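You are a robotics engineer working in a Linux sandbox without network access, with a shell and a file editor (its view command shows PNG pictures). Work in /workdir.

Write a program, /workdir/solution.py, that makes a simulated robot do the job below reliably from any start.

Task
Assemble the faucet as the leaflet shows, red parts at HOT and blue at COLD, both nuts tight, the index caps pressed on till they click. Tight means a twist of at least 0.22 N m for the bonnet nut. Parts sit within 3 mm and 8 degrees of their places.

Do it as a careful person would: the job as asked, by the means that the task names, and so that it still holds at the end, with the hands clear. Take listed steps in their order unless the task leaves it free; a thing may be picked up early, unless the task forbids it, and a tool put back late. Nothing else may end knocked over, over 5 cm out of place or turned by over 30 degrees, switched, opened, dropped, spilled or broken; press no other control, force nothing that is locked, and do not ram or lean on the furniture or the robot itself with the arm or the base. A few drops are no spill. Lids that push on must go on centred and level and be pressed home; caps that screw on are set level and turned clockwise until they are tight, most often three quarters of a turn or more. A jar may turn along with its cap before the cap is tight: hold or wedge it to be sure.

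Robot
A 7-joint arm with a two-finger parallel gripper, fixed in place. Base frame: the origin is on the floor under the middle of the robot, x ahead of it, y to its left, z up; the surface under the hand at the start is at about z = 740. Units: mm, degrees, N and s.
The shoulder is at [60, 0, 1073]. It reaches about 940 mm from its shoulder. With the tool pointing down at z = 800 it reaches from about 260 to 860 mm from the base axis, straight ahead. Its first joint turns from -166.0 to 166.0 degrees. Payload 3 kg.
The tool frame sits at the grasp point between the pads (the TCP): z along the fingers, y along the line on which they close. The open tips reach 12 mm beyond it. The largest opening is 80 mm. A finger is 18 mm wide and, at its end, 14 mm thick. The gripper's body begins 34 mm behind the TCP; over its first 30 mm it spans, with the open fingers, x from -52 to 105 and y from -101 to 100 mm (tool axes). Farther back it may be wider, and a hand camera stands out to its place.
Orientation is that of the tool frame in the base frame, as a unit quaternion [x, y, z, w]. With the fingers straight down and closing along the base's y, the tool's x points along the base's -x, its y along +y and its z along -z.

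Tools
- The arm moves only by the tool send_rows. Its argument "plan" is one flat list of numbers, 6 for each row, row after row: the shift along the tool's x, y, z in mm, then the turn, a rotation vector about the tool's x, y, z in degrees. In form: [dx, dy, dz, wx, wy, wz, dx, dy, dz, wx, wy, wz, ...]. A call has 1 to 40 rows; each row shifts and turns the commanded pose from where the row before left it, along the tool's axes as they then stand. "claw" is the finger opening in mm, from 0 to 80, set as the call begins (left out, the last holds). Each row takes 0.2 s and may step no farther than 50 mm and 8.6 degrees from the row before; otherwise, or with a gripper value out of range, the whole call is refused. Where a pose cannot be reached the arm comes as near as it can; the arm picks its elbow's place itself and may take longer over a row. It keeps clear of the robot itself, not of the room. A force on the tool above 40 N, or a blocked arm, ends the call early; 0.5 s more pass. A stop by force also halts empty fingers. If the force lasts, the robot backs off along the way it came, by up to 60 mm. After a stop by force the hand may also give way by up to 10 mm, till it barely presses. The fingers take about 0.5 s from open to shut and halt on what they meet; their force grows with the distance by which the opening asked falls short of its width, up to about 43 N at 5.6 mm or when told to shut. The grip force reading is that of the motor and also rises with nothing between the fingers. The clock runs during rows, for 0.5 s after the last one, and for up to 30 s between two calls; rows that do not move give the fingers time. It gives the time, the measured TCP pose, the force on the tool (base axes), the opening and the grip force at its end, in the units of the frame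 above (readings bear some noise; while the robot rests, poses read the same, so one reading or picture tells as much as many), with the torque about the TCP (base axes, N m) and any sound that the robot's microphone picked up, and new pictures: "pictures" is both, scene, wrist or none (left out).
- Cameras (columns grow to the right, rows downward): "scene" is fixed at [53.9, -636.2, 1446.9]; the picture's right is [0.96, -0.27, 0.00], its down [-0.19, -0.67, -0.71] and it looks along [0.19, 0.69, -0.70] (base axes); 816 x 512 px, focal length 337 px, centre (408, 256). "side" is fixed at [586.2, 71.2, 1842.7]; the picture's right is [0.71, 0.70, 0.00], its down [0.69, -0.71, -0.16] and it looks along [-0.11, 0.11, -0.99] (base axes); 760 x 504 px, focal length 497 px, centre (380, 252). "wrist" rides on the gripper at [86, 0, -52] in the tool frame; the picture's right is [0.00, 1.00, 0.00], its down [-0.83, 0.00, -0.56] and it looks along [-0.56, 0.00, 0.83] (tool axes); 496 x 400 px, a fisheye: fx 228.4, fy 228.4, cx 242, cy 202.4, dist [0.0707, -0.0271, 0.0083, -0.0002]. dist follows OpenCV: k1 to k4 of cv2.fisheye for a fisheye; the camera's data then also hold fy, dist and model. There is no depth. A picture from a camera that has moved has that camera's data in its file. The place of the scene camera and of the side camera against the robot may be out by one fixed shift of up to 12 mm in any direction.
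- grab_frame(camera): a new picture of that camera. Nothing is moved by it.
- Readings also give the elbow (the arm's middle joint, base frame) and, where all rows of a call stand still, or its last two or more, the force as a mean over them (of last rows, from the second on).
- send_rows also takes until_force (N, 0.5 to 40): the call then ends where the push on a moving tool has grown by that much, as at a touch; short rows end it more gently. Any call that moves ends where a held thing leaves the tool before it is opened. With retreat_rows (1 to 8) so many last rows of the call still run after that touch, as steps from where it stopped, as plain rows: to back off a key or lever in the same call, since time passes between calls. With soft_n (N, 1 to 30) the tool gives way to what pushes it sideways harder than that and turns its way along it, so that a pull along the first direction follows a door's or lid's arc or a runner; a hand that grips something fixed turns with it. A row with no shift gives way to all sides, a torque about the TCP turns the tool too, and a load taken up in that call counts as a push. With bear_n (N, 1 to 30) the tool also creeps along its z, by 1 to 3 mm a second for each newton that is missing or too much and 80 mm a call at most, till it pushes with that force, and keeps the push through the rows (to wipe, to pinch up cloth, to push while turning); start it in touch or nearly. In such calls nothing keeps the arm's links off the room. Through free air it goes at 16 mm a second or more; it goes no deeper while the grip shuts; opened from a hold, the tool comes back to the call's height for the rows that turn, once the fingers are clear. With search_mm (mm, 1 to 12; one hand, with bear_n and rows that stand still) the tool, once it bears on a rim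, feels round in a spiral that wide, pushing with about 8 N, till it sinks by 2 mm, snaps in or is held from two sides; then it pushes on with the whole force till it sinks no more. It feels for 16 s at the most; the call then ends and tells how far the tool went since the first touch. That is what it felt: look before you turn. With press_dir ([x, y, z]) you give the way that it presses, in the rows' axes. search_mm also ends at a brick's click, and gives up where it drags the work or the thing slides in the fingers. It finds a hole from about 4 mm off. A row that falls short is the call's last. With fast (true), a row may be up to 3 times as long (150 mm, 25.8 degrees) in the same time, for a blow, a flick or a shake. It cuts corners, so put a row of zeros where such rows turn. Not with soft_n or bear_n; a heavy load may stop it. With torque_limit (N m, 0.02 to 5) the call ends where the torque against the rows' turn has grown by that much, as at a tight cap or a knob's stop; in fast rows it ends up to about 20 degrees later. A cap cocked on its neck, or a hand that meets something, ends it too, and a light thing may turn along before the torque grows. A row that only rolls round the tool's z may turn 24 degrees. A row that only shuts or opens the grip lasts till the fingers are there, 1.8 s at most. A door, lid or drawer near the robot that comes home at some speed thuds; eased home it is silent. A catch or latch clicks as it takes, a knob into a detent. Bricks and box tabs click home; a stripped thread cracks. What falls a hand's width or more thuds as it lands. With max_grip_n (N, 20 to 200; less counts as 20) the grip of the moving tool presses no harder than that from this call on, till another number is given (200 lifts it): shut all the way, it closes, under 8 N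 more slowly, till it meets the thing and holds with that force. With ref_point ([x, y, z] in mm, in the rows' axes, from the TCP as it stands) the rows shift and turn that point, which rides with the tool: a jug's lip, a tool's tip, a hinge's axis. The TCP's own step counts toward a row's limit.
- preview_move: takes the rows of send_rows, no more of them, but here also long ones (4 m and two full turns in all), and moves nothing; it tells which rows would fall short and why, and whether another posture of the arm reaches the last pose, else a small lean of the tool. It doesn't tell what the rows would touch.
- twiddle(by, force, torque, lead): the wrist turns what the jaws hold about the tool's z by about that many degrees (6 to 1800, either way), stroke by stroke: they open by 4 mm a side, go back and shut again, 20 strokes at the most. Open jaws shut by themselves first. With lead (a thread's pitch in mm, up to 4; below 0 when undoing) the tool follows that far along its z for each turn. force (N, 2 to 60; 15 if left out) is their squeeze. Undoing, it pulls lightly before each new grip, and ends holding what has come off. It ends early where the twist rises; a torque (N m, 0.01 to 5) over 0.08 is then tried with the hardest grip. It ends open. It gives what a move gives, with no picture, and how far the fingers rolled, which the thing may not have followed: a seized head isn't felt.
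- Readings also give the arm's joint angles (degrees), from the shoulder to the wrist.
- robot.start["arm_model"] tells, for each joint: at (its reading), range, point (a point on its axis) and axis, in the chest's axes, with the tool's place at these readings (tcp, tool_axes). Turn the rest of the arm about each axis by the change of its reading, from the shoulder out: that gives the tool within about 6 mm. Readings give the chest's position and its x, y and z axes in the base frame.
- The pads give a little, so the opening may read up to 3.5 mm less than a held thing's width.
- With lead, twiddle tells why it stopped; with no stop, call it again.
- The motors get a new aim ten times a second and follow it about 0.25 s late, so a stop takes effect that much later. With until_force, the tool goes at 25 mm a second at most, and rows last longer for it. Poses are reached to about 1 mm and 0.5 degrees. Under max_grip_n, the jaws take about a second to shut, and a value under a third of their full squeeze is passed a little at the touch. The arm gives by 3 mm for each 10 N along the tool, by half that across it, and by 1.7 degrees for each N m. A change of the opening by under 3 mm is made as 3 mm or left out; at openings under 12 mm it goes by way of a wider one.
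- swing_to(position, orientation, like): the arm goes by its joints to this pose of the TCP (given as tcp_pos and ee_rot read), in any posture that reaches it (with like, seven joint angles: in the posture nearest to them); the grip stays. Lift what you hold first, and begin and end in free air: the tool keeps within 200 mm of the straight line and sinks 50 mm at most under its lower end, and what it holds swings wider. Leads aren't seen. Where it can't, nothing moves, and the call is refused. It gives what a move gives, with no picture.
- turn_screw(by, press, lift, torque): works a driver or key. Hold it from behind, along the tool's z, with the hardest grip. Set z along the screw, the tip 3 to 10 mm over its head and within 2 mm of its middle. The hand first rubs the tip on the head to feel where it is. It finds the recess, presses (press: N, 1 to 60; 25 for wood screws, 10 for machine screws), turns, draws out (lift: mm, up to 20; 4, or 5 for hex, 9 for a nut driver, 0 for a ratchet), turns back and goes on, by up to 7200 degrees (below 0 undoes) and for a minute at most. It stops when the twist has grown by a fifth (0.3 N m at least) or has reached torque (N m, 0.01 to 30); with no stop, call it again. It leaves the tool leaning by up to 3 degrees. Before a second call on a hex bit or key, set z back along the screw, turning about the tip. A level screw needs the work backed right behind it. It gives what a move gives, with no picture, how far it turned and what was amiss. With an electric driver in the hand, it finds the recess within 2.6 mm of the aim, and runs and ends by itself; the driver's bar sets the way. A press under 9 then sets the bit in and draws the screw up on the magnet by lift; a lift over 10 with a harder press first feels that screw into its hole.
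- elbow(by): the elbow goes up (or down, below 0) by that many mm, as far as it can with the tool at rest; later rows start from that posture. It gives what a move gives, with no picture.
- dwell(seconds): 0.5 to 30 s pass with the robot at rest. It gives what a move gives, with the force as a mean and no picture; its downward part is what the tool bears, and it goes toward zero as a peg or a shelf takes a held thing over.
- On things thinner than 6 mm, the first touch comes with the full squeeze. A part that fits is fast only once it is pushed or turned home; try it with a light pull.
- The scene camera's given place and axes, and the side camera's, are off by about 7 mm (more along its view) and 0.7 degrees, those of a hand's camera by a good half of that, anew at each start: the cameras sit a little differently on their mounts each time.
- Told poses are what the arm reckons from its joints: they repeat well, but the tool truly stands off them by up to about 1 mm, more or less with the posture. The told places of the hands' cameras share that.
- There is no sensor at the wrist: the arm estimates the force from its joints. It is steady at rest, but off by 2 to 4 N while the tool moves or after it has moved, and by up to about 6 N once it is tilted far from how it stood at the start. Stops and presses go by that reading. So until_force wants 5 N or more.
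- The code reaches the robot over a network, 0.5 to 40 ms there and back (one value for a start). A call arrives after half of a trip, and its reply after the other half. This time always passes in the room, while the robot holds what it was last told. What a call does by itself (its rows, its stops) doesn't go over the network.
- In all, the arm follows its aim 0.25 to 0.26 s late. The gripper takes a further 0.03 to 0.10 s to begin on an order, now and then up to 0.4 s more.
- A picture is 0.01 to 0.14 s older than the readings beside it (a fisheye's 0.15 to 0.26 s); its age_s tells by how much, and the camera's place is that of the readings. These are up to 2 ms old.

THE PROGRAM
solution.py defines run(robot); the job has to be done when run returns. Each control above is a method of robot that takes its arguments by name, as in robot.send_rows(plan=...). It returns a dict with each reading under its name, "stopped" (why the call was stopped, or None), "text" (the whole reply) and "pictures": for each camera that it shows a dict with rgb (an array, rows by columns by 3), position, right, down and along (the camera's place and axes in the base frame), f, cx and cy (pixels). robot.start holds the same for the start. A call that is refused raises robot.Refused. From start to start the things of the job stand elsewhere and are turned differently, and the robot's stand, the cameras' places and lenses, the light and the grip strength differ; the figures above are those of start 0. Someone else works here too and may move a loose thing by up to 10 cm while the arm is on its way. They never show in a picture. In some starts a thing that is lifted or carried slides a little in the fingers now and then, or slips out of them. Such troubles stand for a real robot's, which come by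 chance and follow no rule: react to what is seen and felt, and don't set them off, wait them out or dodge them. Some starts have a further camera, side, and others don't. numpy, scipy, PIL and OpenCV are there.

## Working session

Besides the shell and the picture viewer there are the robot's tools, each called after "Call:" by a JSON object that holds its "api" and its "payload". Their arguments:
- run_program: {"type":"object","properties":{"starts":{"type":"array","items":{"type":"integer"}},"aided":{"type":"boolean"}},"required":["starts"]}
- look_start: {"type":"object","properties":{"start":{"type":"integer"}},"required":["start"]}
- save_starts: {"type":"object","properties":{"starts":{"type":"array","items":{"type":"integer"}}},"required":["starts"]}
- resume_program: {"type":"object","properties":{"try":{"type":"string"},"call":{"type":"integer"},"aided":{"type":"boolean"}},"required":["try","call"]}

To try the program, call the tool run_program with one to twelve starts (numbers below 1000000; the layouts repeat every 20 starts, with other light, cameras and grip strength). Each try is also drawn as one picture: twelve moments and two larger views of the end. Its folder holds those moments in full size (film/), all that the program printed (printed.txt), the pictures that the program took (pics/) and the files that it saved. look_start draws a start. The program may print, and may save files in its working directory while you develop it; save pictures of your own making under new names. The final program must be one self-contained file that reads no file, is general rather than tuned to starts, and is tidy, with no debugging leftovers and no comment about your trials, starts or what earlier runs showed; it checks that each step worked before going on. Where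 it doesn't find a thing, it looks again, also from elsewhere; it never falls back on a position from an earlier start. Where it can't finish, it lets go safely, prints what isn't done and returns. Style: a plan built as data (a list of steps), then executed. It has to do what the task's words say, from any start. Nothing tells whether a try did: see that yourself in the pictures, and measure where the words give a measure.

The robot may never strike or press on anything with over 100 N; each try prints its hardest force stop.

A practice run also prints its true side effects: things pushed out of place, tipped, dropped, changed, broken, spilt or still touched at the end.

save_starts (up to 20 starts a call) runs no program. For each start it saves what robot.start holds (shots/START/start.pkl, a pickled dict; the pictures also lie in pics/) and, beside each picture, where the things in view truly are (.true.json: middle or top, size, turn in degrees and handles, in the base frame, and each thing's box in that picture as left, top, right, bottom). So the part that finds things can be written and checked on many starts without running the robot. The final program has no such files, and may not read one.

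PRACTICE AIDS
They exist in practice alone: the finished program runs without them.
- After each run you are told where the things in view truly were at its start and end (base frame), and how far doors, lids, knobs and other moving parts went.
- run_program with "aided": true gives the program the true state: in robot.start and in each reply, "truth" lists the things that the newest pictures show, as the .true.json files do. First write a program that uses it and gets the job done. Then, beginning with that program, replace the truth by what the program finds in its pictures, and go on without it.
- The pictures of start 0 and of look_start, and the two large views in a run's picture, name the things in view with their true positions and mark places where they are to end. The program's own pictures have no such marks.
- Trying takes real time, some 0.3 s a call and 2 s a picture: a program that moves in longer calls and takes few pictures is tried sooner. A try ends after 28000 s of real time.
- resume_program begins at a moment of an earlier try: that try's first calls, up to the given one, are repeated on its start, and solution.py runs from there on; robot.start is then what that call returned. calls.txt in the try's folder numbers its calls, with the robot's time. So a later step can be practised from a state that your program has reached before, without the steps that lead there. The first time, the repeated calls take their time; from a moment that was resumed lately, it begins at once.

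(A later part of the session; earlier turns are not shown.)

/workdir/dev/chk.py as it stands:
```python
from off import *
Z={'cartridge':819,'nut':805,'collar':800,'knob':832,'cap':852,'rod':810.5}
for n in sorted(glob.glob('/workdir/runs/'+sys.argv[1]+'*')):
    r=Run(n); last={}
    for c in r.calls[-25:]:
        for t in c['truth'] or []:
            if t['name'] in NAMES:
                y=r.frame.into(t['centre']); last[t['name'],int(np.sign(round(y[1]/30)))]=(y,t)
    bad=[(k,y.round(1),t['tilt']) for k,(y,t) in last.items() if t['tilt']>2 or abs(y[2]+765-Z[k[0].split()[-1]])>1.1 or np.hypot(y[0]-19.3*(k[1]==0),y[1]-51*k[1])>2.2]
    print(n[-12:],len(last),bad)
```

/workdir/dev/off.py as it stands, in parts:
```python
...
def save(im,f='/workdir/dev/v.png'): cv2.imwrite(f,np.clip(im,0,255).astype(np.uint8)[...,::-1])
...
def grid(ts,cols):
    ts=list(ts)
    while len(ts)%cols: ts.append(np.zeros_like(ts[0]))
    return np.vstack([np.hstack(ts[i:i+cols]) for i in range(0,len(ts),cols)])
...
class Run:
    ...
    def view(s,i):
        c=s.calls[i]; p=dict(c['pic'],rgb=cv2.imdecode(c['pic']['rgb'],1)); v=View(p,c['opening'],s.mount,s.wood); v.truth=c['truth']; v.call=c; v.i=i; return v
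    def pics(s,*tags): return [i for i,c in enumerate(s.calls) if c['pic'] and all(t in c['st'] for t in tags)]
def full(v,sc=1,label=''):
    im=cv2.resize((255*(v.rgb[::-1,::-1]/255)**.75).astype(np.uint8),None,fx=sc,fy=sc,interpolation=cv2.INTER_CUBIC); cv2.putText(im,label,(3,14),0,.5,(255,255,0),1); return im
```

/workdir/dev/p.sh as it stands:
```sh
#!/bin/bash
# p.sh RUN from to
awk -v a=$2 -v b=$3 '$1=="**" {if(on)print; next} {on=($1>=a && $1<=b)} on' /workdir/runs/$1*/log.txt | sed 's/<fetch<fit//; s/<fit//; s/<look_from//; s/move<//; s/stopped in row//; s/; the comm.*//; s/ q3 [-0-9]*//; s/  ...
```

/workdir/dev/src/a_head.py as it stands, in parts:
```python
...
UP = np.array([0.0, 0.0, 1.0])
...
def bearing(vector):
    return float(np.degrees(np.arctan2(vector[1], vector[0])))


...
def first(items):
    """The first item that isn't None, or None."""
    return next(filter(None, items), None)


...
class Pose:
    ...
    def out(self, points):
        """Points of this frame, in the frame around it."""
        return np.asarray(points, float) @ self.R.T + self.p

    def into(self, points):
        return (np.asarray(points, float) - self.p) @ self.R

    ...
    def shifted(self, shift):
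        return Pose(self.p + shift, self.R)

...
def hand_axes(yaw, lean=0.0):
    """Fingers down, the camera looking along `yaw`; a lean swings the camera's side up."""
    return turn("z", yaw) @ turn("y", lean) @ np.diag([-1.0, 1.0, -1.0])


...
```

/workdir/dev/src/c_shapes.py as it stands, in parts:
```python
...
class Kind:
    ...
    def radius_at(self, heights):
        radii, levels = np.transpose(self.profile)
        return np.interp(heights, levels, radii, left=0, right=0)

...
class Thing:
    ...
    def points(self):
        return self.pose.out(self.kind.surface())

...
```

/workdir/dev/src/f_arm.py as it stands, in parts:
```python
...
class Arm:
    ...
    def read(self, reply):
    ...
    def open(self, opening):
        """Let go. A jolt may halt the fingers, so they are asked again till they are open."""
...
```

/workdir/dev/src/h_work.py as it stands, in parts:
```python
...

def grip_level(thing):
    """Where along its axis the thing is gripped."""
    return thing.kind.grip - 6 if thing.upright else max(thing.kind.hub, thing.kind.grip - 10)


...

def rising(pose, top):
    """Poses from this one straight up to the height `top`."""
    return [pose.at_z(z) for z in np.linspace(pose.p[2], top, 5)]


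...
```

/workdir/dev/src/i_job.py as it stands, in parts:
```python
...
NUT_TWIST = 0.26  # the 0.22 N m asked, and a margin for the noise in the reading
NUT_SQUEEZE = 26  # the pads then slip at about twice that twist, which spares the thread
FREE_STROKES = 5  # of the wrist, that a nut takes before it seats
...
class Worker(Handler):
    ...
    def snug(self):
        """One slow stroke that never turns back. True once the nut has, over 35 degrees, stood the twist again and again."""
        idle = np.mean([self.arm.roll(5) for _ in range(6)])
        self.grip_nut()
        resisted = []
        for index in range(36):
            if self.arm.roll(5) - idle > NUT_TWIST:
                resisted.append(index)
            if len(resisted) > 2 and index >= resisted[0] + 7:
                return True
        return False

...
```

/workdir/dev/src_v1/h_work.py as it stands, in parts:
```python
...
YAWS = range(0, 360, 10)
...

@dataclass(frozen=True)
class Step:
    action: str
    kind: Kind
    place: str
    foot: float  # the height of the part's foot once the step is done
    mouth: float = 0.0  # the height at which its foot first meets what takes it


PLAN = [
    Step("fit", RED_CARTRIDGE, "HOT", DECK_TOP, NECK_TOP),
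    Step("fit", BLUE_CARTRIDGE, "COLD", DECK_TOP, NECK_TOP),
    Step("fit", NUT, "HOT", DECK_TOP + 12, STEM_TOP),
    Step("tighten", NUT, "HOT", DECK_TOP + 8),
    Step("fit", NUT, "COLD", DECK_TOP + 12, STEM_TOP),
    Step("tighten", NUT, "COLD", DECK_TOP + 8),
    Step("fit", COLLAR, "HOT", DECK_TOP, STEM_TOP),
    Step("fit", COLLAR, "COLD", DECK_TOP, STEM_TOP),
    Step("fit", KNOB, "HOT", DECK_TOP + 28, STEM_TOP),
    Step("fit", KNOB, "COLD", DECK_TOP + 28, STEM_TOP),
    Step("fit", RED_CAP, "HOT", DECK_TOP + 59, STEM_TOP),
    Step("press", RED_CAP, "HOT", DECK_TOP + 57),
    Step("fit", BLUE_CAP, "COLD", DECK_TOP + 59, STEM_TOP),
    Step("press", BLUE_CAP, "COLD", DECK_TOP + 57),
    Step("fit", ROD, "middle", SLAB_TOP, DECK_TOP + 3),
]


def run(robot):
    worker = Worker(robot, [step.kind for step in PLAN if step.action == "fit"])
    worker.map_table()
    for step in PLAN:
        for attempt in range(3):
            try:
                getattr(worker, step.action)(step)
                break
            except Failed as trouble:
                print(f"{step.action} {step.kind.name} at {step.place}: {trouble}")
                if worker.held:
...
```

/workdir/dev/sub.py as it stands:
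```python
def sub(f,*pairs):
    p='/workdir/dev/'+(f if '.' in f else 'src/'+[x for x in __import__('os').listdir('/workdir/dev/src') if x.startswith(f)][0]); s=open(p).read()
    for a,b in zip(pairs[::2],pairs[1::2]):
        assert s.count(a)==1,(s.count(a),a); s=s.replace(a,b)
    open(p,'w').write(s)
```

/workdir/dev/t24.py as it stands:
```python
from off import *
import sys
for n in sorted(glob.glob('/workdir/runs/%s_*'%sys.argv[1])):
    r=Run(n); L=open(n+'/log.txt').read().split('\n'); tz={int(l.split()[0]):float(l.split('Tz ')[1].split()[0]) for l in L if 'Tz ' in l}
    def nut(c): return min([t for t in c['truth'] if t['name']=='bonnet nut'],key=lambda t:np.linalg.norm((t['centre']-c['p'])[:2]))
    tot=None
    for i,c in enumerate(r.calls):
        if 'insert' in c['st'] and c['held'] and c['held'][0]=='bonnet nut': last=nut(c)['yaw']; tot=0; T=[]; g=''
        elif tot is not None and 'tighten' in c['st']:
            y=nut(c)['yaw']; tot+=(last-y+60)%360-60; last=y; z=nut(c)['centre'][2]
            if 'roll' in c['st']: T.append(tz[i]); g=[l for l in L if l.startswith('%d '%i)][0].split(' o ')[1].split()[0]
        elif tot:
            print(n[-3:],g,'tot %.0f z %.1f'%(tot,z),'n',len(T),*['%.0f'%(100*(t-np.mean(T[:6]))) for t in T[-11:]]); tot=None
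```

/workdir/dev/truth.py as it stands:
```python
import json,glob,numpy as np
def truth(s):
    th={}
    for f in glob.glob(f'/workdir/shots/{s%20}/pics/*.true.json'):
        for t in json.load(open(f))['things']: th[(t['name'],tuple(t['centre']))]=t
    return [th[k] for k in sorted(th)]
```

Call:
{"api": "run_program", "payload": {"starts": [130,131,132,133,134,135,136,137,138,139], "aided": true}}

```text
start 130: the program ran to its end; ended at 526 s after 315 calls; force stops 0; side effects: none; picture: runs/031_start130/film.png
truly, at the start (base frame, mm): red valve cartridge middle [473.0, 426.0, 772.0], turned 69.0 degrees; chrome collar middle [660.0, 302.0, 753.0], turned 103.0 degrees; acrylic knob middle [426.0, 70.0, 757.0], turned -28.0 degrees; blue valve cartridge middle [691.0, 159.0, 772.0], turned -9.0 degrees; chrome collar middle [443.0, 520.0, 753.0], turned 97.0 degrees; acrylic knob middle [662.0, -11.0, 757.0], turned -78.0 degrees; lift rod middle [617.0, -199.0, 790.0], turned -55.0 degrees; bonnet nut middle [688.0, 485.0, 750.0], turned 23.0 degrees; red index cap middle [487.0, -61.0, 747.0], turned -23.0 degrees; bonnet nut middle [632.0, 412.0, 750.0], turned -54.0 degrees; blue index cap middle [555.0, -59.0, 747.0], turned 163.0 degrees
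truly, at the end (base frame, mm): red valve cartridge middle [591.0, 191.0, 819.0], turned 39.0 degrees; chrome collar middle [590.0, 191.0, 800.0], turned 98.0 degrees; acrylic knob middle [590.0, 89.0, 832.0], turned -17.0 degrees; blue valve cartridge middle [591.0, 89.0, 819.0], turned 22.0 degrees; chrome collar middle [589.0, 90.0, 800.0], turned 48.0 degrees; acrylic knob middle [590.0, 191.0, 832.0], turned -88.0 degrees; lift rod middle [608.0, 140.0, 810.0], turned -25.0 degrees; bonnet nut middle [590.0, 89.0, 805.0], turned -25.0 degrees; red index cap middle [591.0, 191.0, 852.0], turned 6.0 degrees; bonnet nut middle [590.0, 191.0, 805.0], turned -85.0 degrees; blue index cap middle [591.0, 89.0, 852.0], turned 168.0 degrees; leaflet middle [852.0, 86.0, 873.0], turned -81.0 degrees
[258] feel_down<insert<fit [590.6 190.3 863.4] search: [0.6, -0.7, 0.6]|stopped in row 2: it sank and bears again, or is held from two si

start 131: the program ran to its end; ended at 510 s after 311 calls; force stops 0; side effects: none; picture: runs/031_start131/film.png
truly, at the start (base frame, mm): red valve cartridge middle [436.0, 464.0, 772.0], turned 119.0 degrees; chrome collar middle [488.0, 209.0, 753.0], turned -137.0 degrees; acrylic knob middle [654.0, -89.0, 757.0], turned -19.0 degrees; blue valve cartridge middle [587.0, 397.0, 772.0], turned 177.0 degrees; chrome collar middle [515.0, 45.0, 753.0], turned -72.0 degrees; acrylic knob middle [726.0, 86.0, 757.0], turned -2.0 degrees; lift rod middle [518.0, -304.0, 790.0], turned -80.0 degrees; bonnet nut middle [713.0, 290.0, 750.0], turned 164.0 degrees; red index cap middle [455.0, -131.0, 747.0], turned 81.0 degrees; bonnet nut middle [623.0, 303.0, 750.0], turned 62.0 degrees; blue index cap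 middle [500.0, -59.0, 747.0], turned -128.0 degrees
truly, at the end (base frame, mm): red valve cartridge middle [640.0, 141.0, 819.0], turned 79.0 degrees; chrome collar middle [639.0, 39.0, 800.0], turned -158.0 degrees; acrylic knob middle [640.0, 40.0, 832.0], turned 0.0 degrees; blue valve cartridge middle [640.0, 39.0, 819.0], turned 147.0 degrees; chrome collar middle [641.0, 140.0, 800.0], turned -62.0 degrees; acrylic knob middle [641.0, 141.0, 832.0], turned -91.0 degrees; lift rod middle [659.0, 89.0, 810.0], turned -38.0 degrees; bonnet nut middle [640.0, 141.0, 805.0], turned 140.0 degrees; red index cap middle [640.0, 141.0, 852.0], turned 111.0 degrees; bonnet nut middle [640.0, 39.0, 805.0], turned 23.0 degrees; blue index cap middle [640.0, 39.0, 852.0], turned -118.0 degrees; leaflet middle [920.0, 75.0, 873.0], turned -81.0 degrees
[253] feel_down<insert<fit [639.3 140.1 863.9] search: [-1.4, -0.3, -3.6]|stopped in row 2: it sank and bears again, or is held from two 
[278] feel_down<insert<fit [639.   38.3 863.7] search: [-0.8, 0.0, -3.5]|stopped in row 2: it sank and bears again, or is held from two s

start 132: the program ran to its end; ended at 573 s after 341 calls; force stops 0; side effects: none; picture: runs/031_start132/film.png
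truly, at the start (base frame, mm): red valve cartridge middle [545.0, -91.0, 772.0], turned 56.0 degrees; chrome collar middle [625.0, -104.0, 753.0], turned -93.0 degrees; acrylic knob middle [175.0, -535.0, 757.0], turned -124.0 degrees; blue valve cartridge middle [502.0, -505.0, 772.0], turned -30.0 degrees; chrome collar middle [492.0, -293.0, 753.0], turned -85.0 degrees; acrylic knob middle [356.0, -683.0, 757.0], turned 160.0 degrees; lift rod middle [314.0, -539.0, 790.0], turned -146.0 degrees; bonnet nut middle [705.0, -153.0, 750.0], turned 142.0 degrees; red index cap middle [236.0, -435.0, 747.0], turned -168.0 degrees; bonnet nut middle [781.0, -176.0, 750.0], turned -167.0 degrees; blue index cap middle [339.0, -452.0, 747.0], turned 176.0 degrees
truly, at the end (base frame, mm): red valve cartridge middle [553.0, -353.0, 819.0], turned 25.0 degrees; chrome collar middle [552.0, -353.0, 800.0], turned -113.0 degrees; acrylic knob middle [480.0, -425.0, 832.0], turned -93.0 degrees; blue valve cartridge middle [481.0, -425.0, 819.0], turned -30.0 degrees; chrome collar middle [480.0, -425.0, 800.0], turned -115.0 degrees; acrylic knob middle [553.0, -353.0, 832.0], turned -160.0 degrees; lift rod middle [529.0, -404.0, 811.0], turned -86.0 degrees; bonnet nut middle [552.0, -353.0, 805.0], turned 107.0 degrees; red index cap middle [553.0, -353.0, 852.0], turned -138.0 degrees; bonnet nut middle [480.0, -425.0, 805.0], turned 147.0 degrees; blue index cap middle [481.0, -425.0, 853.0], turned -174.0 degrees; leaflet middle [760.0, -532.0, 873.0], turned -127.0 degrees; rod block middle [313.0, -538.0, 755.0], turned -146.0 degrees
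[201] fit the collar at COLD: the collar is no longer where it was
[308] feel_down<insert<fit [ 479.6 -424.6  863.5] search: [-0.5, 1.0, -3.6]|stopped in row 2: it sank and bears again, or is held from two s

start 133: the program ran to its end; ended at 137 s after 76 calls; force stops 0; side effects: none; picture: runs/031_start133/film.png
truly, at the start (base frame, mm): red valve cartridge middle [274.0, 611.0, 772.0], turned -92.0 degrees; chrome collar middle [367.0, 456.0, 753.0], turned -4.0 degrees; acrylic knob middle [635.0, 321.0, 757.0], turned 171.0 degrees; blue valve cartridge middle [495.0, 590.0, 772.0], turned -98.0 degrees; chrome collar middle [471.0, 387.0, 753.0], turned 24.0 degrees; acrylic knob middle [780.0, 338.0, 757.0], turned -149.0 degrees; lift rod middle [758.0, 245.0, 790.0], turned -76.0 degrees; bonnet nut middle [250.0, 502.0, 750.0], turned -88.0 degrees; red index cap middle [569.0, 171.0, 747.0], turned -168.0 degrees; bonnet nut middle [478.0, 660.0, 750.0], turned 65.0 degrees; blue index cap middle [544.0, 315.0, 747.0], turned 59.0 degrees
truly, at the end (base frame, mm): red valve cartridge middle [459.0, 517.0, 819.0], turned -112.0 degrees; chrome collar middle [367.0, 456.0, 753.0], turned -4.0 degrees; acrylic knob middle [635.0, 321.0, 757.0], turned 171.0 degrees; blue valve cartridge middle [490.0, 629.0, 759.0], turned -52.0 degrees; chrome collar middle [471.0, 387.0, 753.0], turned 24.0 degrees; acrylic knob middle [780.0, 338.0, 757.0], turned -149.0 degrees; lift rod middle [758.0, 245.0, 790.0], turned -76.0 degrees; bonnet nut middle [250.0, 502.0, 750.0], turned -88.0 degrees; red index cap middle [569.0, 171.0, 747.0], turned -168.0 degrees; bonnet nut middle [478.0, 660.0, 750.0], turned 65.0 degrees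; blue index cap middle [544.0, 315.0, 747.0], turned 59.0 degrees
[43] look_from<insert<fit [499.5 569.4 856.4] stopped in row 3: the held thing left the tool
[43] fit the blue cartridge at COLD: the blue cartridge slipped out of the fingers
[57] fit the blue cartridge at COLD: there is no room to grip the blue cartridge
[63] fit the blue cartridge at COLD: there is no room to grip the blue cartridge
[69] fit the blue cartridge at COLD: there is no room to grip the blue cartridge
[75] fit the blue cartridge at COLD: there is no room to grip the blue cartridge
[75] Not done: fit the blue cartridge at COLD; fit the bonnet nut at HOT; tighten the bonnet nut at HOT; fit the bonnet nut at COLD; tighten the bonnet nut at COLD; fit the collar at HOT; fit the collar at COLD; fit the knob at HOT; fit the knob at COLD; fit the red cap at HOT; press the red cap at HOT; fit the blue cap at COLD; press the blue cap at COLD; fit the lift rod at centre

start 134: the program ran to its end; ended at 530 s after 328 calls; force stops 0; side effects: none; picture: runs/031_start134/film.png
truly, at the start (base frame, mm): red valve cartridge middle [187.0, 688.0, 772.0], turned -147.0 degrees; chrome collar middle [246.0, 716.0, 753.0], turned -50.0 degrees; acrylic knob middle [196.0, 507.0, 757.0], turned 79.0 degrees; blue valve cartridge middle [106.0, 530.0, 772.0], turned -179.0 degrees; chrome collar middle [425.0, 609.0, 753.0], turned 8.0 degrees; acrylic knob middle [396.0, 390.0, 757.0], turned 152.0 degrees; lift rod middle [595.0, 323.0, 790.0], turned -30.0 degrees; bonnet nut middle [62.0, 627.0, 750.0], turned -24.0 degrees; red index cap middle [406.0, 210.0, 747.0], turned 157.0 degrees; bonnet nut middle [162.0, 609.0, 750.0], turned 95.0 degrees; blue index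 cap middle [354.0, 242.0, 747.0], turned 176.0 degrees
truly, at the end (base frame, mm): red valve cartridge middle [318.0, 587.0, 819.0], turned -168.0 degrees; chrome collar middle [389.0, 516.0, 800.0], turned -70.0 degrees; acrylic knob middle [318.0, 588.0, 832.0], turned 89.0 degrees; blue valve cartridge middle [390.0, 515.0, 819.0], turned 150.0 degrees; chrome collar middle [317.0, 588.0, 800.0], turned -62.0 degrees; acrylic knob middle [390.0, 515.0, 832.0], turned 172.0 degrees; lift rod middle [367.0, 567.0, 811.0], turned 5.0 degrees; bonnet nut middle [390.0, 515.0, 805.0], turned -71.0 degrees; red index cap middle [318.0, 587.0, 852.0], turned -173.0 degrees; bonnet nut middle [317.0, 588.0, 805.0], turned 69.0 degrees; blue index cap middle [390.0, 515.0, 852.0], turned -164.0 degrees
[260] feel_down<insert<fit [318.3 587.2 864.5] search: [-0.1, -1.6, -4.1]|stopped in row 2: it sank and bears again, or is held from two 
[306] pick<fetch<fit [596.1 325.4 874.2] stopped in row 3: the held thing left the tool
[306] fit the lift rod at centre: the lift rod slipped out of the fingers

start 135: the program ran to its end; ended at 581 s after 349 calls; force stops 0; side effects: none; picture: runs/031_start135/film.png
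truly, at the start (base frame, mm): red valve cartridge middle [478.0, 258.0, 772.0], turned -128.0 degrees; chrome collar middle [615.0, 363.0, 753.0], turned 162.0 degrees; acrylic knob middle [517.0, 50.0, 757.0], turned -75.0 degrees; blue valve cartridge middle [721.0, 135.0, 772.0], turned -16.0 degrees; chrome collar middle [455.0, 493.0, 753.0], turned -90.0 degrees; acrylic knob middle [625.0, -288.0, 757.0], turned 32.0 degrees; lift rod middle [625.0, -111.0, 790.0], turned -55.0 degrees; bonnet nut middle [499.0, 343.0, 750.0], turned -1.0 degrees; red index cap middle [503.0, -180.0, 747.0], turned -18.0 degrees; bonnet nut middle [538.0, 241.0, 750.0], turned 81.0 degrees; blue index cap middle [428.0, 134.0, 747.0], turned 113.0 degrees
truly, at the end (base frame, mm): red valve cartridge middle [640.0, 191.0, 819.0], turned -148.0 degrees; chrome collar middle [640.0, 191.0, 800.0], turned 152.0 degrees; acrylic knob middle [641.0, 191.0, 832.0], turned -55.0 degrees; blue valve cartridge middle [640.0, 89.0, 819.0], turned 54.0 degrees; chrome collar middle [639.0, 89.0, 800.0], turned -129.0 degrees; acrylic knob middle [641.0, 89.0, 832.0], turned 83.0 degrees; lift rod middle [661.0, 141.0, 810.0], turned -34.0 degrees; bonnet nut middle [640.0, 89.0, 805.0], turned -51.0 degrees; red index cap middle [641.0, 191.0, 853.0], turned 23.0 degrees; bonnet nut middle [640.0, 191.0, 805.0], turned 175.0 degrees; blue index cap middle [640.0, 89.0, 852.0], turned 124.0 degrees; rod block middle [623.0, -111.0, 755.0], turned -55.0 degrees; leaflet middle [900.0, 114.0, 873.0], turned -81.0 degrees
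[122] look_from<insert<fit [498.8 342.6 856.1] stopped in row 3: the held thing left the tool
[122] fit the bonnet nut at COLD: the bonnet nut slipped out of the fingers
[134] look_from<insert<fit [587.9 194.6 876.1] heard: thud|stopped in row 8: the held thing left the tool
[134] fit the bonnet nut at COLD: the bonnet nut slipped out of the fingers
[293] feel_down<insert<fit [639.9 190.1 864.3] search: [-0.3, -0.8, 0.2]|stopped in row 2: it sank and bears again, or is held from two s

start 136: the program ran to its end; ended at 526 s after 314 calls; force stops 0; side effects: none; picture: runs/031_start136/film.png
truly, at the start (base frame, mm): red valve cartridge middle [513.0, 492.0, 772.0], turned -7.0 degrees; chrome collar middle [422.0, 471.0, 753.0], turned -82.0 degrees; acrylic knob middle [504.0, 227.0, 757.0], turned 169.0 degrees; blue valve cartridge middle [688.0, 174.0, 772.0], turned 1.0 degrees; chrome collar middle [462.0, 98.0, 753.0], turned 75.0 degrees; acrylic knob middle [687.0, 89.0, 757.0], turned -152.0 degrees; lift rod middle [585.0, -171.0, 790.0], turned -113.0 degrees; bonnet nut middle [647.0, 420.0, 750.0], turned -11.0 degrees; red index cap middle [420.0, 8.0, 747.0], turned -50.0 degrees; bonnet nut middle [575.0, 382.0, 750.0], turned 24.0 degrees; blue index cap middle [577.0, -97.0, 747.0], turned 170.0 degrees
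truly, at the end (base frame, mm): red valve cartridge middle [591.0, 191.0, 819.0], turned -37.0 degrees; chrome collar middle [590.0, 89.0, 800.0], turned -132.0 degrees; acrylic knob middle [590.0, 90.0, 832.0], turned 119.0 degrees; blue valve cartridge middle [590.0, 89.0, 819.0], turned -19.0 degrees; chrome collar middle [590.0, 190.0, 800.0], turned -25.0 degrees; acrylic knob middle [591.0, 191.0, 832.0], turned 138.0 degrees; lift rod middle [608.0, 139.0, 810.0], turned -62.0 degrees; bonnet nut middle [590.0, 89.0, 805.0], turned -48.0 degrees; red index cap middle [591.0, 191.0, 852.0], turned -31.0 degrees; bonnet nut middle [590.0, 191.0, 805.0], turned -13.0 degrees; blue index cap middle [590.0, 90.0, 853.0], turned -171.0 degrees; leaflet middle [849.0, 205.0, 873.0], turned -87.0 degrees

start 137: the program ran to its end; ended at 602 s after 360 calls; force stops 1, the hardest at 40 N; side effects: none; picture: runs/031_start137/film.png
truly, at the start (base frame, mm): red valve cartridge middle [97.0, 818.0, 772.0], turned 100.0 degrees; chrome collar middle [122.0, 443.0, 753.0], turned -138.0 degrees; acrylic knob middle [340.0, 641.0, 757.0], turned 141.0 degrees; blue valve cartridge middle [452.0, 425.0, 772.0], turned -141.0 degrees; chrome collar middle [191.0, 405.0, 753.0], turned -58.0 degrees; acrylic knob middle [573.0, 333.0, 757.0], turned -89.0 degrees; lift rod middle [455.0, 318.0, 790.0], turned -40.0 degrees; bonnet nut middle [224.0, 809.0, 750.0], turned -86.0 degrees; red index cap middle [390.0, 196.0, 747.0], turned -145.0 degrees; bonnet nut middle [193.0, 712.0, 750.0], turned -179.0 degrees; blue index cap middle [307.0, 368.0, 747.0], turned 13.0 degrees; rod block middle [453.0, 317.0, 755.0], turned -40.0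 degrees
truly, at the end (base frame, mm): red valve cartridge middle [282.0, 552.0, 819.0], turned 89.0 degrees; chrome collar middle [355.0, 480.0, 800.0], turned -173.0 degrees; acrylic knob middle [282.0, 553.0, 832.0], turned -99.0 degrees; blue valve cartridge middle [355.0, 481.0, 819.0], turned -131.0 degrees; chrome collar middle [283.0, 552.0, 800.0], turned -78.0 degrees; acrylic knob middle [355.0, 481.0, 832.0], turned -79.0 degrees; lift rod middle [332.0, 530.0, 810.0], turned -34.0 degrees; bonnet nut middle [354.0, 480.0, 805.0], turned 177.0 degrees; red index cap middle [282.0, 552.0, 853.0], turned -105.0 degrees; bonnet nut middle [282.0, 552.0, 805.0], turned 154.0 degrees; blue index cap middle [355.0, 481.0, 853.0], turned 22.0 degrees; rod block middle [454.0, 318.0, 755.0], turned -40.0 degrees; leaflet middle [543.0, 688.0, 873.0], turned -35.0 degrees
[88] open<tighten [281.7 551.8 818.6] stopped in row 1: the force on the tool passed its limit at 40 N (the readings are from af
[219] fit the collar at COLD: the collar is no longer where it was
[237] look_from<insert<fit [245.2 493.8 878.3] heard: thud|stopped in row 6: the held thing left the tool
[237] fit the collar at COLD: the collar slipped out of the fingers

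start 138: the program ran to its end; ended at 668 s after 416 calls; force stops 0; side effects: none; picture: runs/031_start138/film.png
truly, at the start (base frame, mm): red valve cartridge middle [817.0, 230.0, 772.0], turned 85.0 degrees; chrome collar middle [549.0, 281.0, 753.0], turned 73.0 degrees; acrylic knob middle [571.0, 159.0, 757.0], turned 161.0 degrees; blue valve cartridge middle [808.0, 461.0, 772.0], turned 30.0 degrees; chrome collar middle [823.0, 334.0, 753.0], turned -115.0 degrees; acrylic knob middle [609.0, -109.0, 757.0], turned -101.0 degrees; lift rod middle [697.0, -247.0, 790.0], turned -93.0 degrees; bonnet nut middle [697.0, 468.0, 750.0], turned 149.0 degrees; red index cap middle [537.0, -148.0, 747.0], turned 175.0 degrees; bonnet nut middle [615.0, 239.0, 750.0], turned -174.0 degrees; blue index cap middle [615.0, -47.0, 747.0], turned -28.0 degrees
truly, at the end (base frame, mm): red valve cartridge middle [740.0, 142.0, 819.0], turned 74.0 degrees; chrome collar middle [739.0, 39.0, 800.0], turned 43.0 degrees; acrylic knob middle [740.0, 142.0, 832.0], turned 170.0 degrees; blue valve cartridge middle [740.0, 40.0, 819.0], turned -12.0 degrees; chrome collar middle [740.0, 142.0, 800.0], turned -105.0 degrees; acrylic knob middle [741.0, 40.0, 832.0], turned -71.0 degrees; lift rod middle [759.0, 90.0, 810.0], turned -61.0 degrees; bonnet nut middle [740.0, 39.0, 805.0], turned 93.0 degrees; red index cap middle [740.0, 142.0, 852.0], turned -25.0 degrees; bonnet nut middle [740.0, 141.0, 805.0], turned 167.0 degrees; blue index cap middle [740.0, 40.0, 853.0], turned -17.0 degrees
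[52] pick<fetch<fit [649.4 391.1 835.1] stopped in row 3: the held thing left the tool
[52] fit the blue cartridge at COLD: the blue cartridge slipped out of the fingers
[94] pick<fetch<fit [615.4 238.5 808.6] stopped in row 3: the held thing left the tool
[94] fit the bonnet nut at HOT: the bonnet nut slipped out of the fingers
[260] look_from<insert<fit [694.7 296.5 886.8] stopped in row 4: the held thing left the tool
[260] fit the collar at HOT: the collar slipped out of the fingers
[332] fit the red cap at HOT: the red cap slid in the fingers
[334] SLIDE move<travel<set_down held red cap off [-0.2  0.1  2.8] tilt 13/8 was [-0.4  0.1  1.5] -20
[348] fit the red cap at HOT: the red cap slid in the fingers and was put back
[407] SLIDE move<travel<look_from held lift rod off [ 1.1 -0.1 -0.5] tilt 2/2 was [ 0.9  0.5 -0. ] -2

start 139: the program ran to its end; ended at 494 s after 302 calls; force stops 0; side effects: none; picture: runs/031_start139/film.png
truly, at the start (base frame, mm): red valve cartridge middle [337.0, 734.0, 772.0], turned 107.0 degrees; chrome collar middle [98.0, 760.0, 753.0], turned 62.0 degrees; acrylic knob middle [329.0, 342.0, 757.0], turned 78.0 degrees; blue valve cartridge middle [166.0, 634.0, 772.0], turned -55.0 degrees; chrome collar middle [25.0, 685.0, 753.0], turned -39.0 degrees; acrylic knob middle [233.0, 454.0, 757.0], turned 24.0 degrees; lift rod middle [453.0, 397.0, 790.0], turned -63.0 degrees; bonnet nut middle [-6.0, 755.0, 750.0], turned -27.0 degrees; red index cap middle [415.0, 249.0, 747.0], turned 79.0 degrees; bonnet nut middle [210.0, 769.0, 750.0], turned -24.0 degrees; blue index cap middle [430.0, 461.0, 747.0], turned -75.0 degrees; rod block middle [451.0, 397.0, 755.0], turned -63.0 degrees
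truly, at the end (base frame, mm): red valve cartridge middle [282.0, 623.0, 819.0], turned 107.0 degrees; chrome collar middle [282.0, 623.0, 800.0], turned 52.0 degrees; acrylic knob middle [354.0, 551.0, 832.0], turned 98.0 degrees; blue valve cartridge middle [354.0, 551.0, 819.0], turned -75.0 degrees; chrome collar middle [354.0, 551.0, 800.0], turned -70.0 degrees; acrylic knob middle [282.0, 623.0, 832.0], turned -46.0 degrees; lift rod middle [332.0, 600.0, 810.0], turned -34.0 degrees; bonnet nut middle [354.0, 551.0, 805.0], turned -76.0 degrees; red index cap middle [282.0, 623.0, 852.0], turned 109.0 degrees; bonnet nut middle [282.0, 623.0, 805.0], turned -52.0 degrees; blue index cap middle [354.0, 551.0, 853.0], turned -85.0 degrees; rod block middle [453.0, 397.0, 755.0], turned -63.0 degrees
```

```bash
cd /workdir/dev; python t24.py 031; python chk.py 031 | sed "s/(('lift rod', -1)[^)]*)[^)]*),\? \?//"; ./p.sh 031_start133 38 58 200; python - <<'E'
from off import *
r=Run('031_start133'); idx=[i for i in r.pics() if i>43][:6]; print(idx,[t for t in r.calls[57]['truth'] if 'blue valve' in t['name']], r.frame.into([490,629,759]), r.leaflet.into([490,629,759]))
save(grid([full(r.view(i),1,str(i)) for i in idx],3))
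E
```

```text
130 35.6/28 tot 1098 z 805.0 n 23 0 5 28 22 45 24 20 13 -4 12 32
130 35.6/26 tot 1098 z 805.0 n 21 5 7 18 54 50 50 44 39 18 30 42
131 35.0/22 tot 1094 z 805.0 n 18 8 11 25 32 27 33 37 23 18 17 41
131 35.3/24 tot 1095 z 805.0 n 22 -9 7 4 33 32 35 11 11 10 13 50
132 35.6/22 tot 1096 z 805.0 n 22 12 1 34 36 17 10 8 -2 -11 23 30
132 35.3/20 tot 1095 z 805.0 n 23 -5 -1 10 34 28 27 19 15 -6 2 26
134 35.3/20 tot 1096 z 805.0 n 25 11 4 13 32 25 19 28 23 -8 -13 32
134 35.7/22 tot 1097 z 805.0 n 34 8 -12 -26 28 30 16 8 -6 -10 32 36
135 35.2/21 tot 1096 z 805.0 n 24 7 8 -16 33 30 27 22 16 8 -17 33
135 35.8/22 tot 1096 z 805.0 n 26 4 -3 1 38 18 34 15 -6 -12 24 34
136 35.8/27 tot 1097 z 805.0 n 21 7 12 24 34 38 28 10 -3 21 24 45
136 35.2/24 tot 1098 z 805.0 n 25 14 6 18 36 54 34 15 12 12 2 48
137 35.7/26 tot 1097 z 805.0 n 21 8 5 25 29 41 39 29 15 9 34 59
137 35.4/24 tot 1097 z 805.0 n 26 12 11 -6 57 37 41 7 16 9 -13 46
138 36.0/25 tot 1097 z 805.0 n 32 -15 -18 12 28 17 15 1 -3 34 25 28
138 35.5/24 tot 1096 z 805.0 n 32 10 11 -3 13 21 30 18 19 5 -14 36
139 35.9/23 tot 1098 z 805.0 n 21 -1 -2 16 27 27 22 14 2 49 36 33
139 35.2/23 tot 1098 z 805.0 n 23 2 4 20 30 43 45 22 11 11 2 42
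031_start130 12 []
031_start131 12 []
031_start132 12 [(('lift rod', 0), array([19.4, -2.1, 46. ]), 3)]
031_start133 9 [(('chrome collar', 1), array([-108.5,   72.5,  -12. ]), 0), (('acrylic knob', -1), array([ 101.3, -302.4,   -8. ]), 0), (('blue valve cartridge', 1), array([100.7, 108.5,  -6. ]), 71), (('chrome collar', -1), array([-83.4, -49.8, -12. ]), 0), (('bonnet nut', 1), array([114. , 138.9, -15. ]), 0), (('red index cap', -1), array([-166.1, -272.1,  -18. ]), 0), (('blue index cap', -1), array([ -82.3, -152.3,  -18. ]), 0)]
031_start134 12 []
031_start135 12 [(('lift rod', 0), array([20.9,  0.8, 45. ]), 4)]
031_start136 12 []
031_start137 12 []
031_start138 12 []
031_start139 12 []
38 62.0 lower<come_down<pick [494.8 591.1 790.8] tw 67 ln 0 o 19.0/0 F [ 1. 0.8 -0.3] Tz -0.14 
39 63.4 shut<take<pick [494.8 591.1 790.8] tw 67 ln 0 o 7.1/33 F [ 1. 0.6 -0.2] Tz -0.15 
40 64.5 lift<pick [494.5 590.7 835.1] tw 66 ln 0 o 7.1/33 F [ 0.5 1.7 -0.7] Tz -0.10 held blue cartridge off [ 0.3 -0.1 0.3] tilt 0/-0 
41 65.2 look<pick [494.5 590.9 835.5] tw 67 ln 0 o 7.1/33 F [ 0.4 1.7 -0.4] Tz -0.10 held blue cartridge off [ 0.5 0.1 -0.3] tilt 0/-0 
42 67.7 open<read<travel<insert [499.5 569.4 856.4] tw 66 ln 0 o 19.0/0 F [ 0.6 0.6 -1.5] Tz -0.01 
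43 66.4 travel<insert [499.5 569.4 856.4] tw 66 ln 0 o 0.0/24 F [ 0.6 0.6 -1.5] Tz -0.03 held blue cartridge off [-57.5 -20. 78.6] tilt 71/71 3: the held thing left the tool
** fit the blue cartridge at COLD: the blue cartridge slipped out of the fingers
44 68.9 travel<look_at<measure<find [444. 635. 938.9] tw 71 ln 0 o 19.0/0 F [ 1. 1.1 -1.1] Tz 0.11 
45 69.6 look<look_at<measure<find [444. 635.1 938.7] tw 71 ln 0 o 19.0/0 F [ 0.5 0.4 -0.9] Tz 0.12 
46 72.9 travel<survey<find [ 224.1 634.7 1026.9] tw -31 ln 0 o 19.0/0 F [-0.3 1.1 -0.3] Tz 0.15 
47 73.6 look<survey<find [ 224. 634.9 1026.9] tw -31 ln 0 o 19.0/0 F [0.1 1.3 0. ] Tz 0.11 
48 75.6 travel<survey<find [ 436.1 421.5 1027.6] tw -3 ln 0 o 19.0/0 F [ 0.7 -0.2 -0.7] Tz 0.07 
49 76.3 look<survey<find [ 435.9 421.9 1027.9] tw -3 ln 0 o 19.0/0 F [ 1.3 -0.2 -0.8] Tz 0.11 
50 78.2 travel<survey<find [ 647.1 208.8 1028.5] tw 25 ln 0 o 19.0/0 F [ 0.3 0.5 -1. ] Tz -0.06 
51 78.9 look<survey<find [ 646.6 209.2 1028.3] tw 25 ln 0 o 19.0/0 F [ 0.3 -0.4 -0.9] Tz -0.07 
52 84.6 travel<look_at<measure<find [448.9 684.9 878.7] tw 60 ln 0 o 19.0/0 F [ 0.5 -0.6 -0.1] Tz -0.12 
53 85.3 look<look_at<measure<find [449.2 684.9 878.6] tw 60 ln 0 o 19.0/0 F [-0.4 -0.5 0. ] Tz -0.03 
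54 87.2 travel<look_at<look_round<measure<find [507.7 568.4 879.2] tw 58 ln 0 o 19.0/0 F [-0.2 0.8 0.6] Tz -0.09 
55 87.9 look<look_at<look_round<measure<find [507.7 568.6 879.6] tw 58 ln 0 o 19.0/0 F [-0.1 0.7 0.7] Tz -0.13 
56 90.1 travel<look_at<look_round<measure<find [536.1 602.6 879.7] tw 119 ln 0 o 19.0/0 F [ 0.2 0.5 -0.1] Tz -0.02 
57 90.8 look<look_at<look_round<measure<find [535.9 602.3 879.2] tw 118 ln 0 o 19.0/0 F [0.7 0.7 0.7] Tz 0.01 
** fit the blue cartridge at COLD: there is no room to grip the blue cartridge
58 97.6 travel<look_at<measure<find [426.8 666.4 879.3] tw 79 ln 0 o 19.0/0 F [0.1 0.5 0.7] Tz -0.11 
[45, 47, 49, 51, 53, 55] [{'name': 'blue valve cartridge', 'centre': [490.0, 629.0, 759.0], 'size': [19.0, 19.0, 64.0], 'yaw': -52.0, 'tilt': 71, 'foot_top_z': [738.0, 780.0]}] [100.71 108.48  -6.  ] [-91.62 146.29  19.  ]
```

View /workdir/dev/v.png

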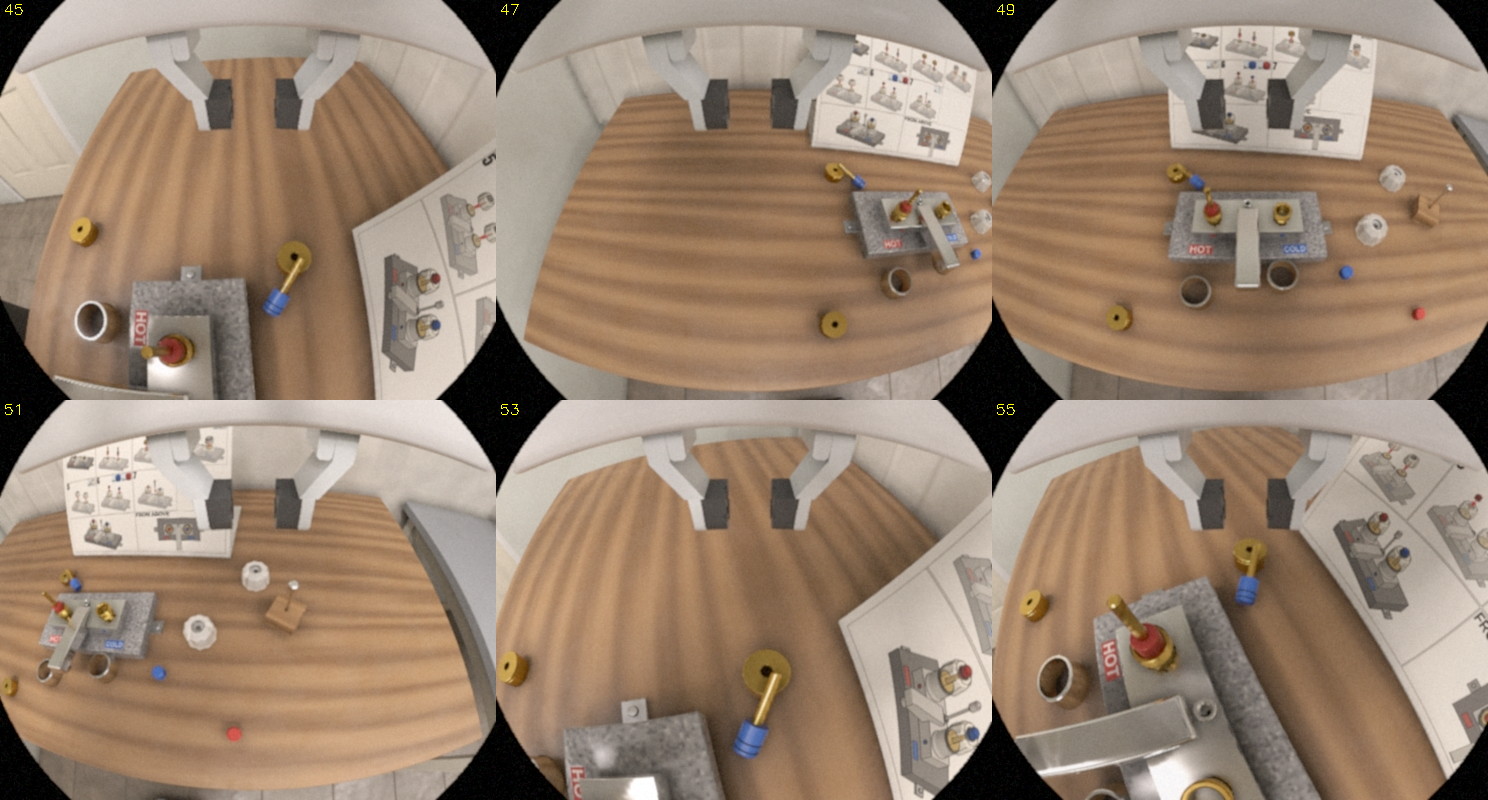

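```bash
cd /workdir/dev; cat > t39.py <<'E'
from off import *
from collections import defaultdict
D=defaultdict(list)
for n in sorted(glob.glob('/workdir/runs/%s_*'%sys.argv[1])):
    r=Run(n); L=open(n+'/log.txt').read().split('\n'); tz={int(l.split()[0]):float(l.split('Tz ')[1].split()[0]) for l in L if 'Tz ' in l}
    def nut(c): return min([t for t in c['truth'] if t['name']=='bonnet nut'],key=lambda t:np.linalg.norm((t['centre']-c['p'])[:2]))
    tot=None
    for i,c in enumerate(r.calls):
        if 'insert' in c['st'] and c['held'] and c['held'][0]=='bonnet nut': last=nut(c)['yaw']; tot=0; T=[]
        elif tot is not None and 'tighten' in c['st']:
            y=nut(c)['yaw']; d=(last-y+60)%360-60; tot+=d; last=y
            if 'roll' in c['st']:
                T.append(tz[i])
                if len(T)>6 and d>=2: D[int(tot)//2*2].append(tz[i]-np.mean(T[:6]))
for k in sorted(D):
    if k>1070: print(k,len(D[k]),'%.2f +- %.2f'%(np.mean(D[k]),np.std(D[k])))
E
python t39.py 031
```

```text
1072 9 -0.03 +- 0.12
1074 6 -0.00 +- 0.10
1076 8 0.06 +- 0.11
1078 7 0.05 +- 0.06
1080 8 0.05 +- 0.11
1082 8 0.02 +- 0.04
1084 6 0.06 +- 0.08
1086 10 0.13 +- 0.11
1088 7 0.09 +- 0.08
1090 8 0.25 +- 0.08
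1092 12 0.26 +- 0.09
1094 10 0.32 +- 0.06
1096 7 0.31 +- 0.12
1098 3 0.44 +- 0.07
```

```bash
cd /workdir/dev; python - <<'E'
from sub import sub
sub('i','NUT_SQUEEZE = 26 ','NUT_SQUEEZE = 32 ','index >= resisted[0] + 7','index >= resisted[0] + 12','over 35 degrees','over 60 degrees')
s=open('src/h_work.py').read()
a=s.index('def grip_level'); b=s.index('def rising')
s=s[:a]+'''@dataclass
class Grip:
    """How a thing is taken: where along its axis, and at which opening."""
    level: float
    span: float

    def pose(self, thing, yaw, lean):
        """The hand's pose for taking the resting thing so."""
        axes = hand_axes(yaw, lean)
        pose = Pose(thing.pose.out([0, 0, self.level]) - 6 * axes[:, 2], axes)
        tips = pose.out([[-9, 0, 12], [9, 0, 12]])[:, 2].min()
        return pose.shifted(max(thing.points()[:, 2].min() + (2.5 if thing.lying else 5) - tips, 0) * UP)


def grasps(thing):
    """Grips on the thing, each with a group of poses to take it from; the best first."""
    kind = thing.kind
    if thing.lying:
        along = bearing(thing.pose.R[:, 2])
        grip = Grip(max(kind.hub, kind.grip - 10), kind.width)
        for lean in (45, 35, -25, 20, -10, 0):
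            yield grip, [grip.pose(thing, along + (180 if lean < 0 else 0), lean)]
        for level, skew in product((kind.hub, kind.height - 6, kind.height / 2), (0, 15, 30)):
            grip = Grip(level, 2 * kind.radius_at(level))
            yield grip, [grip.pose(thing, along + yaw + side * skew, lean)
                         for yaw, side, lean in product((0, 180), (-1, 1), (0, 20, -20))]
        return
    grip = Grip(kind.grip - 6 if thing.upright else kind.hub, kind.width)
    groups = [[grip.pose(thing, yaw, lean) for yaw, lean in product(YAWS, {slant, -slant})]
              for slant in ((0, 15, 25, 35, 45) if thing.upright else (45, 35, 25, 0))]
    for group in groups:
        yield grip, group
    for group in groups[:3] if kind.wall else ():
        aside = (kind.width - kind.wall) / 2
        yield Grip(grip.level, kind.wall), [pose.shifted(side * aside * pose.R[:, 1]) for pose in group for side in (-1, 1)]


'''+s[b:]
open('src/h_work.py','w').write(s)
E
sed -n '/def pick/,/def let_go/p' src/h_work.py
```

```text
    def pick(self, thing):
        """Grip the thing and lift it clear. False where the hand has no room for that."""
        arm, top = self.arm, thing.points()[:, 2].max() + 32
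        for span, poses in grasps(thing):
            way = self.roomiest((rising(pose, top) for pose in poses), span + PLAY, thing, 2 if thing.lying else 4)
            if way:
                self.come_down(thing, way[-1], way[0], span)
                self.picked_at = way[0]
                arm.take(thing, grip_level(thing), span)
                arm.lift(45)
                if thing.upright and self.has_slid(self.look()):
                    arm.lower(way[0].p[2])
                    self.let_go(top + 30)
                    raise Failed(f"the {thing.kind.name} slid in the fingers and was put back")
                return True
        return False

    def draw_out(self, thing):
        """Reach in low, take a hemmed-in thing with the fingertips, and slide it into the open."""
        arm, span, top = self.arm, thing.kind.width, thing.points()[:, 2].max() + 45

        def ways(short, pull):
            for yaw, lean in product(range(0, 360, 3), (-30, 35, 42, 48)):
                out = np.sign(lean) * heading(yaw)
                inner = holding(thing, yaw, lean).shifted(short * out)
                if self.faucet.into(thing.hub + pull * out)[0] > FRONT_LIMIT:
                    way = [inner.shifted(back * out) for back in range(0, pull + 1, 10)]
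                    yield way[:-1] + rising(way[-1], top)

        way = first(self.roomiest(ways(short, pull), span + PLAY, thing, least) for (short, least), pull in
                    product(((0, 4), (span / 7, 4), (span / 3.6, 4), (span / 3.6, -8)), (80, 40)))
        if way is None or thing.lying:
            raise Failed(f"there is no room to grip the {thing.kind.name}")
        inner, outer, hover = way[0], way[-5], way[-1]
        self.come_down(thing, hover, outer, span)
        try:
            if not (arm.move(inner, step=4, until_force=6) or arm.move(inner, step=2, until_force=6)):
                self.barred.append(inner)
                raise Failed(f"the hand met something on its way in to the {thing.kind.name}")
            arm.take(thing, grip_level(thing), span)
            arm.move(inner.shifted(1.5 * UP), outer.shifted(1.5 * UP), step=6)
            arm.lower(outer.p[2] - 1)
        finally:
            arm.open(span + PLAY)
            arm.move(outer, hover, step=15)

    def let_go(self, top):
```

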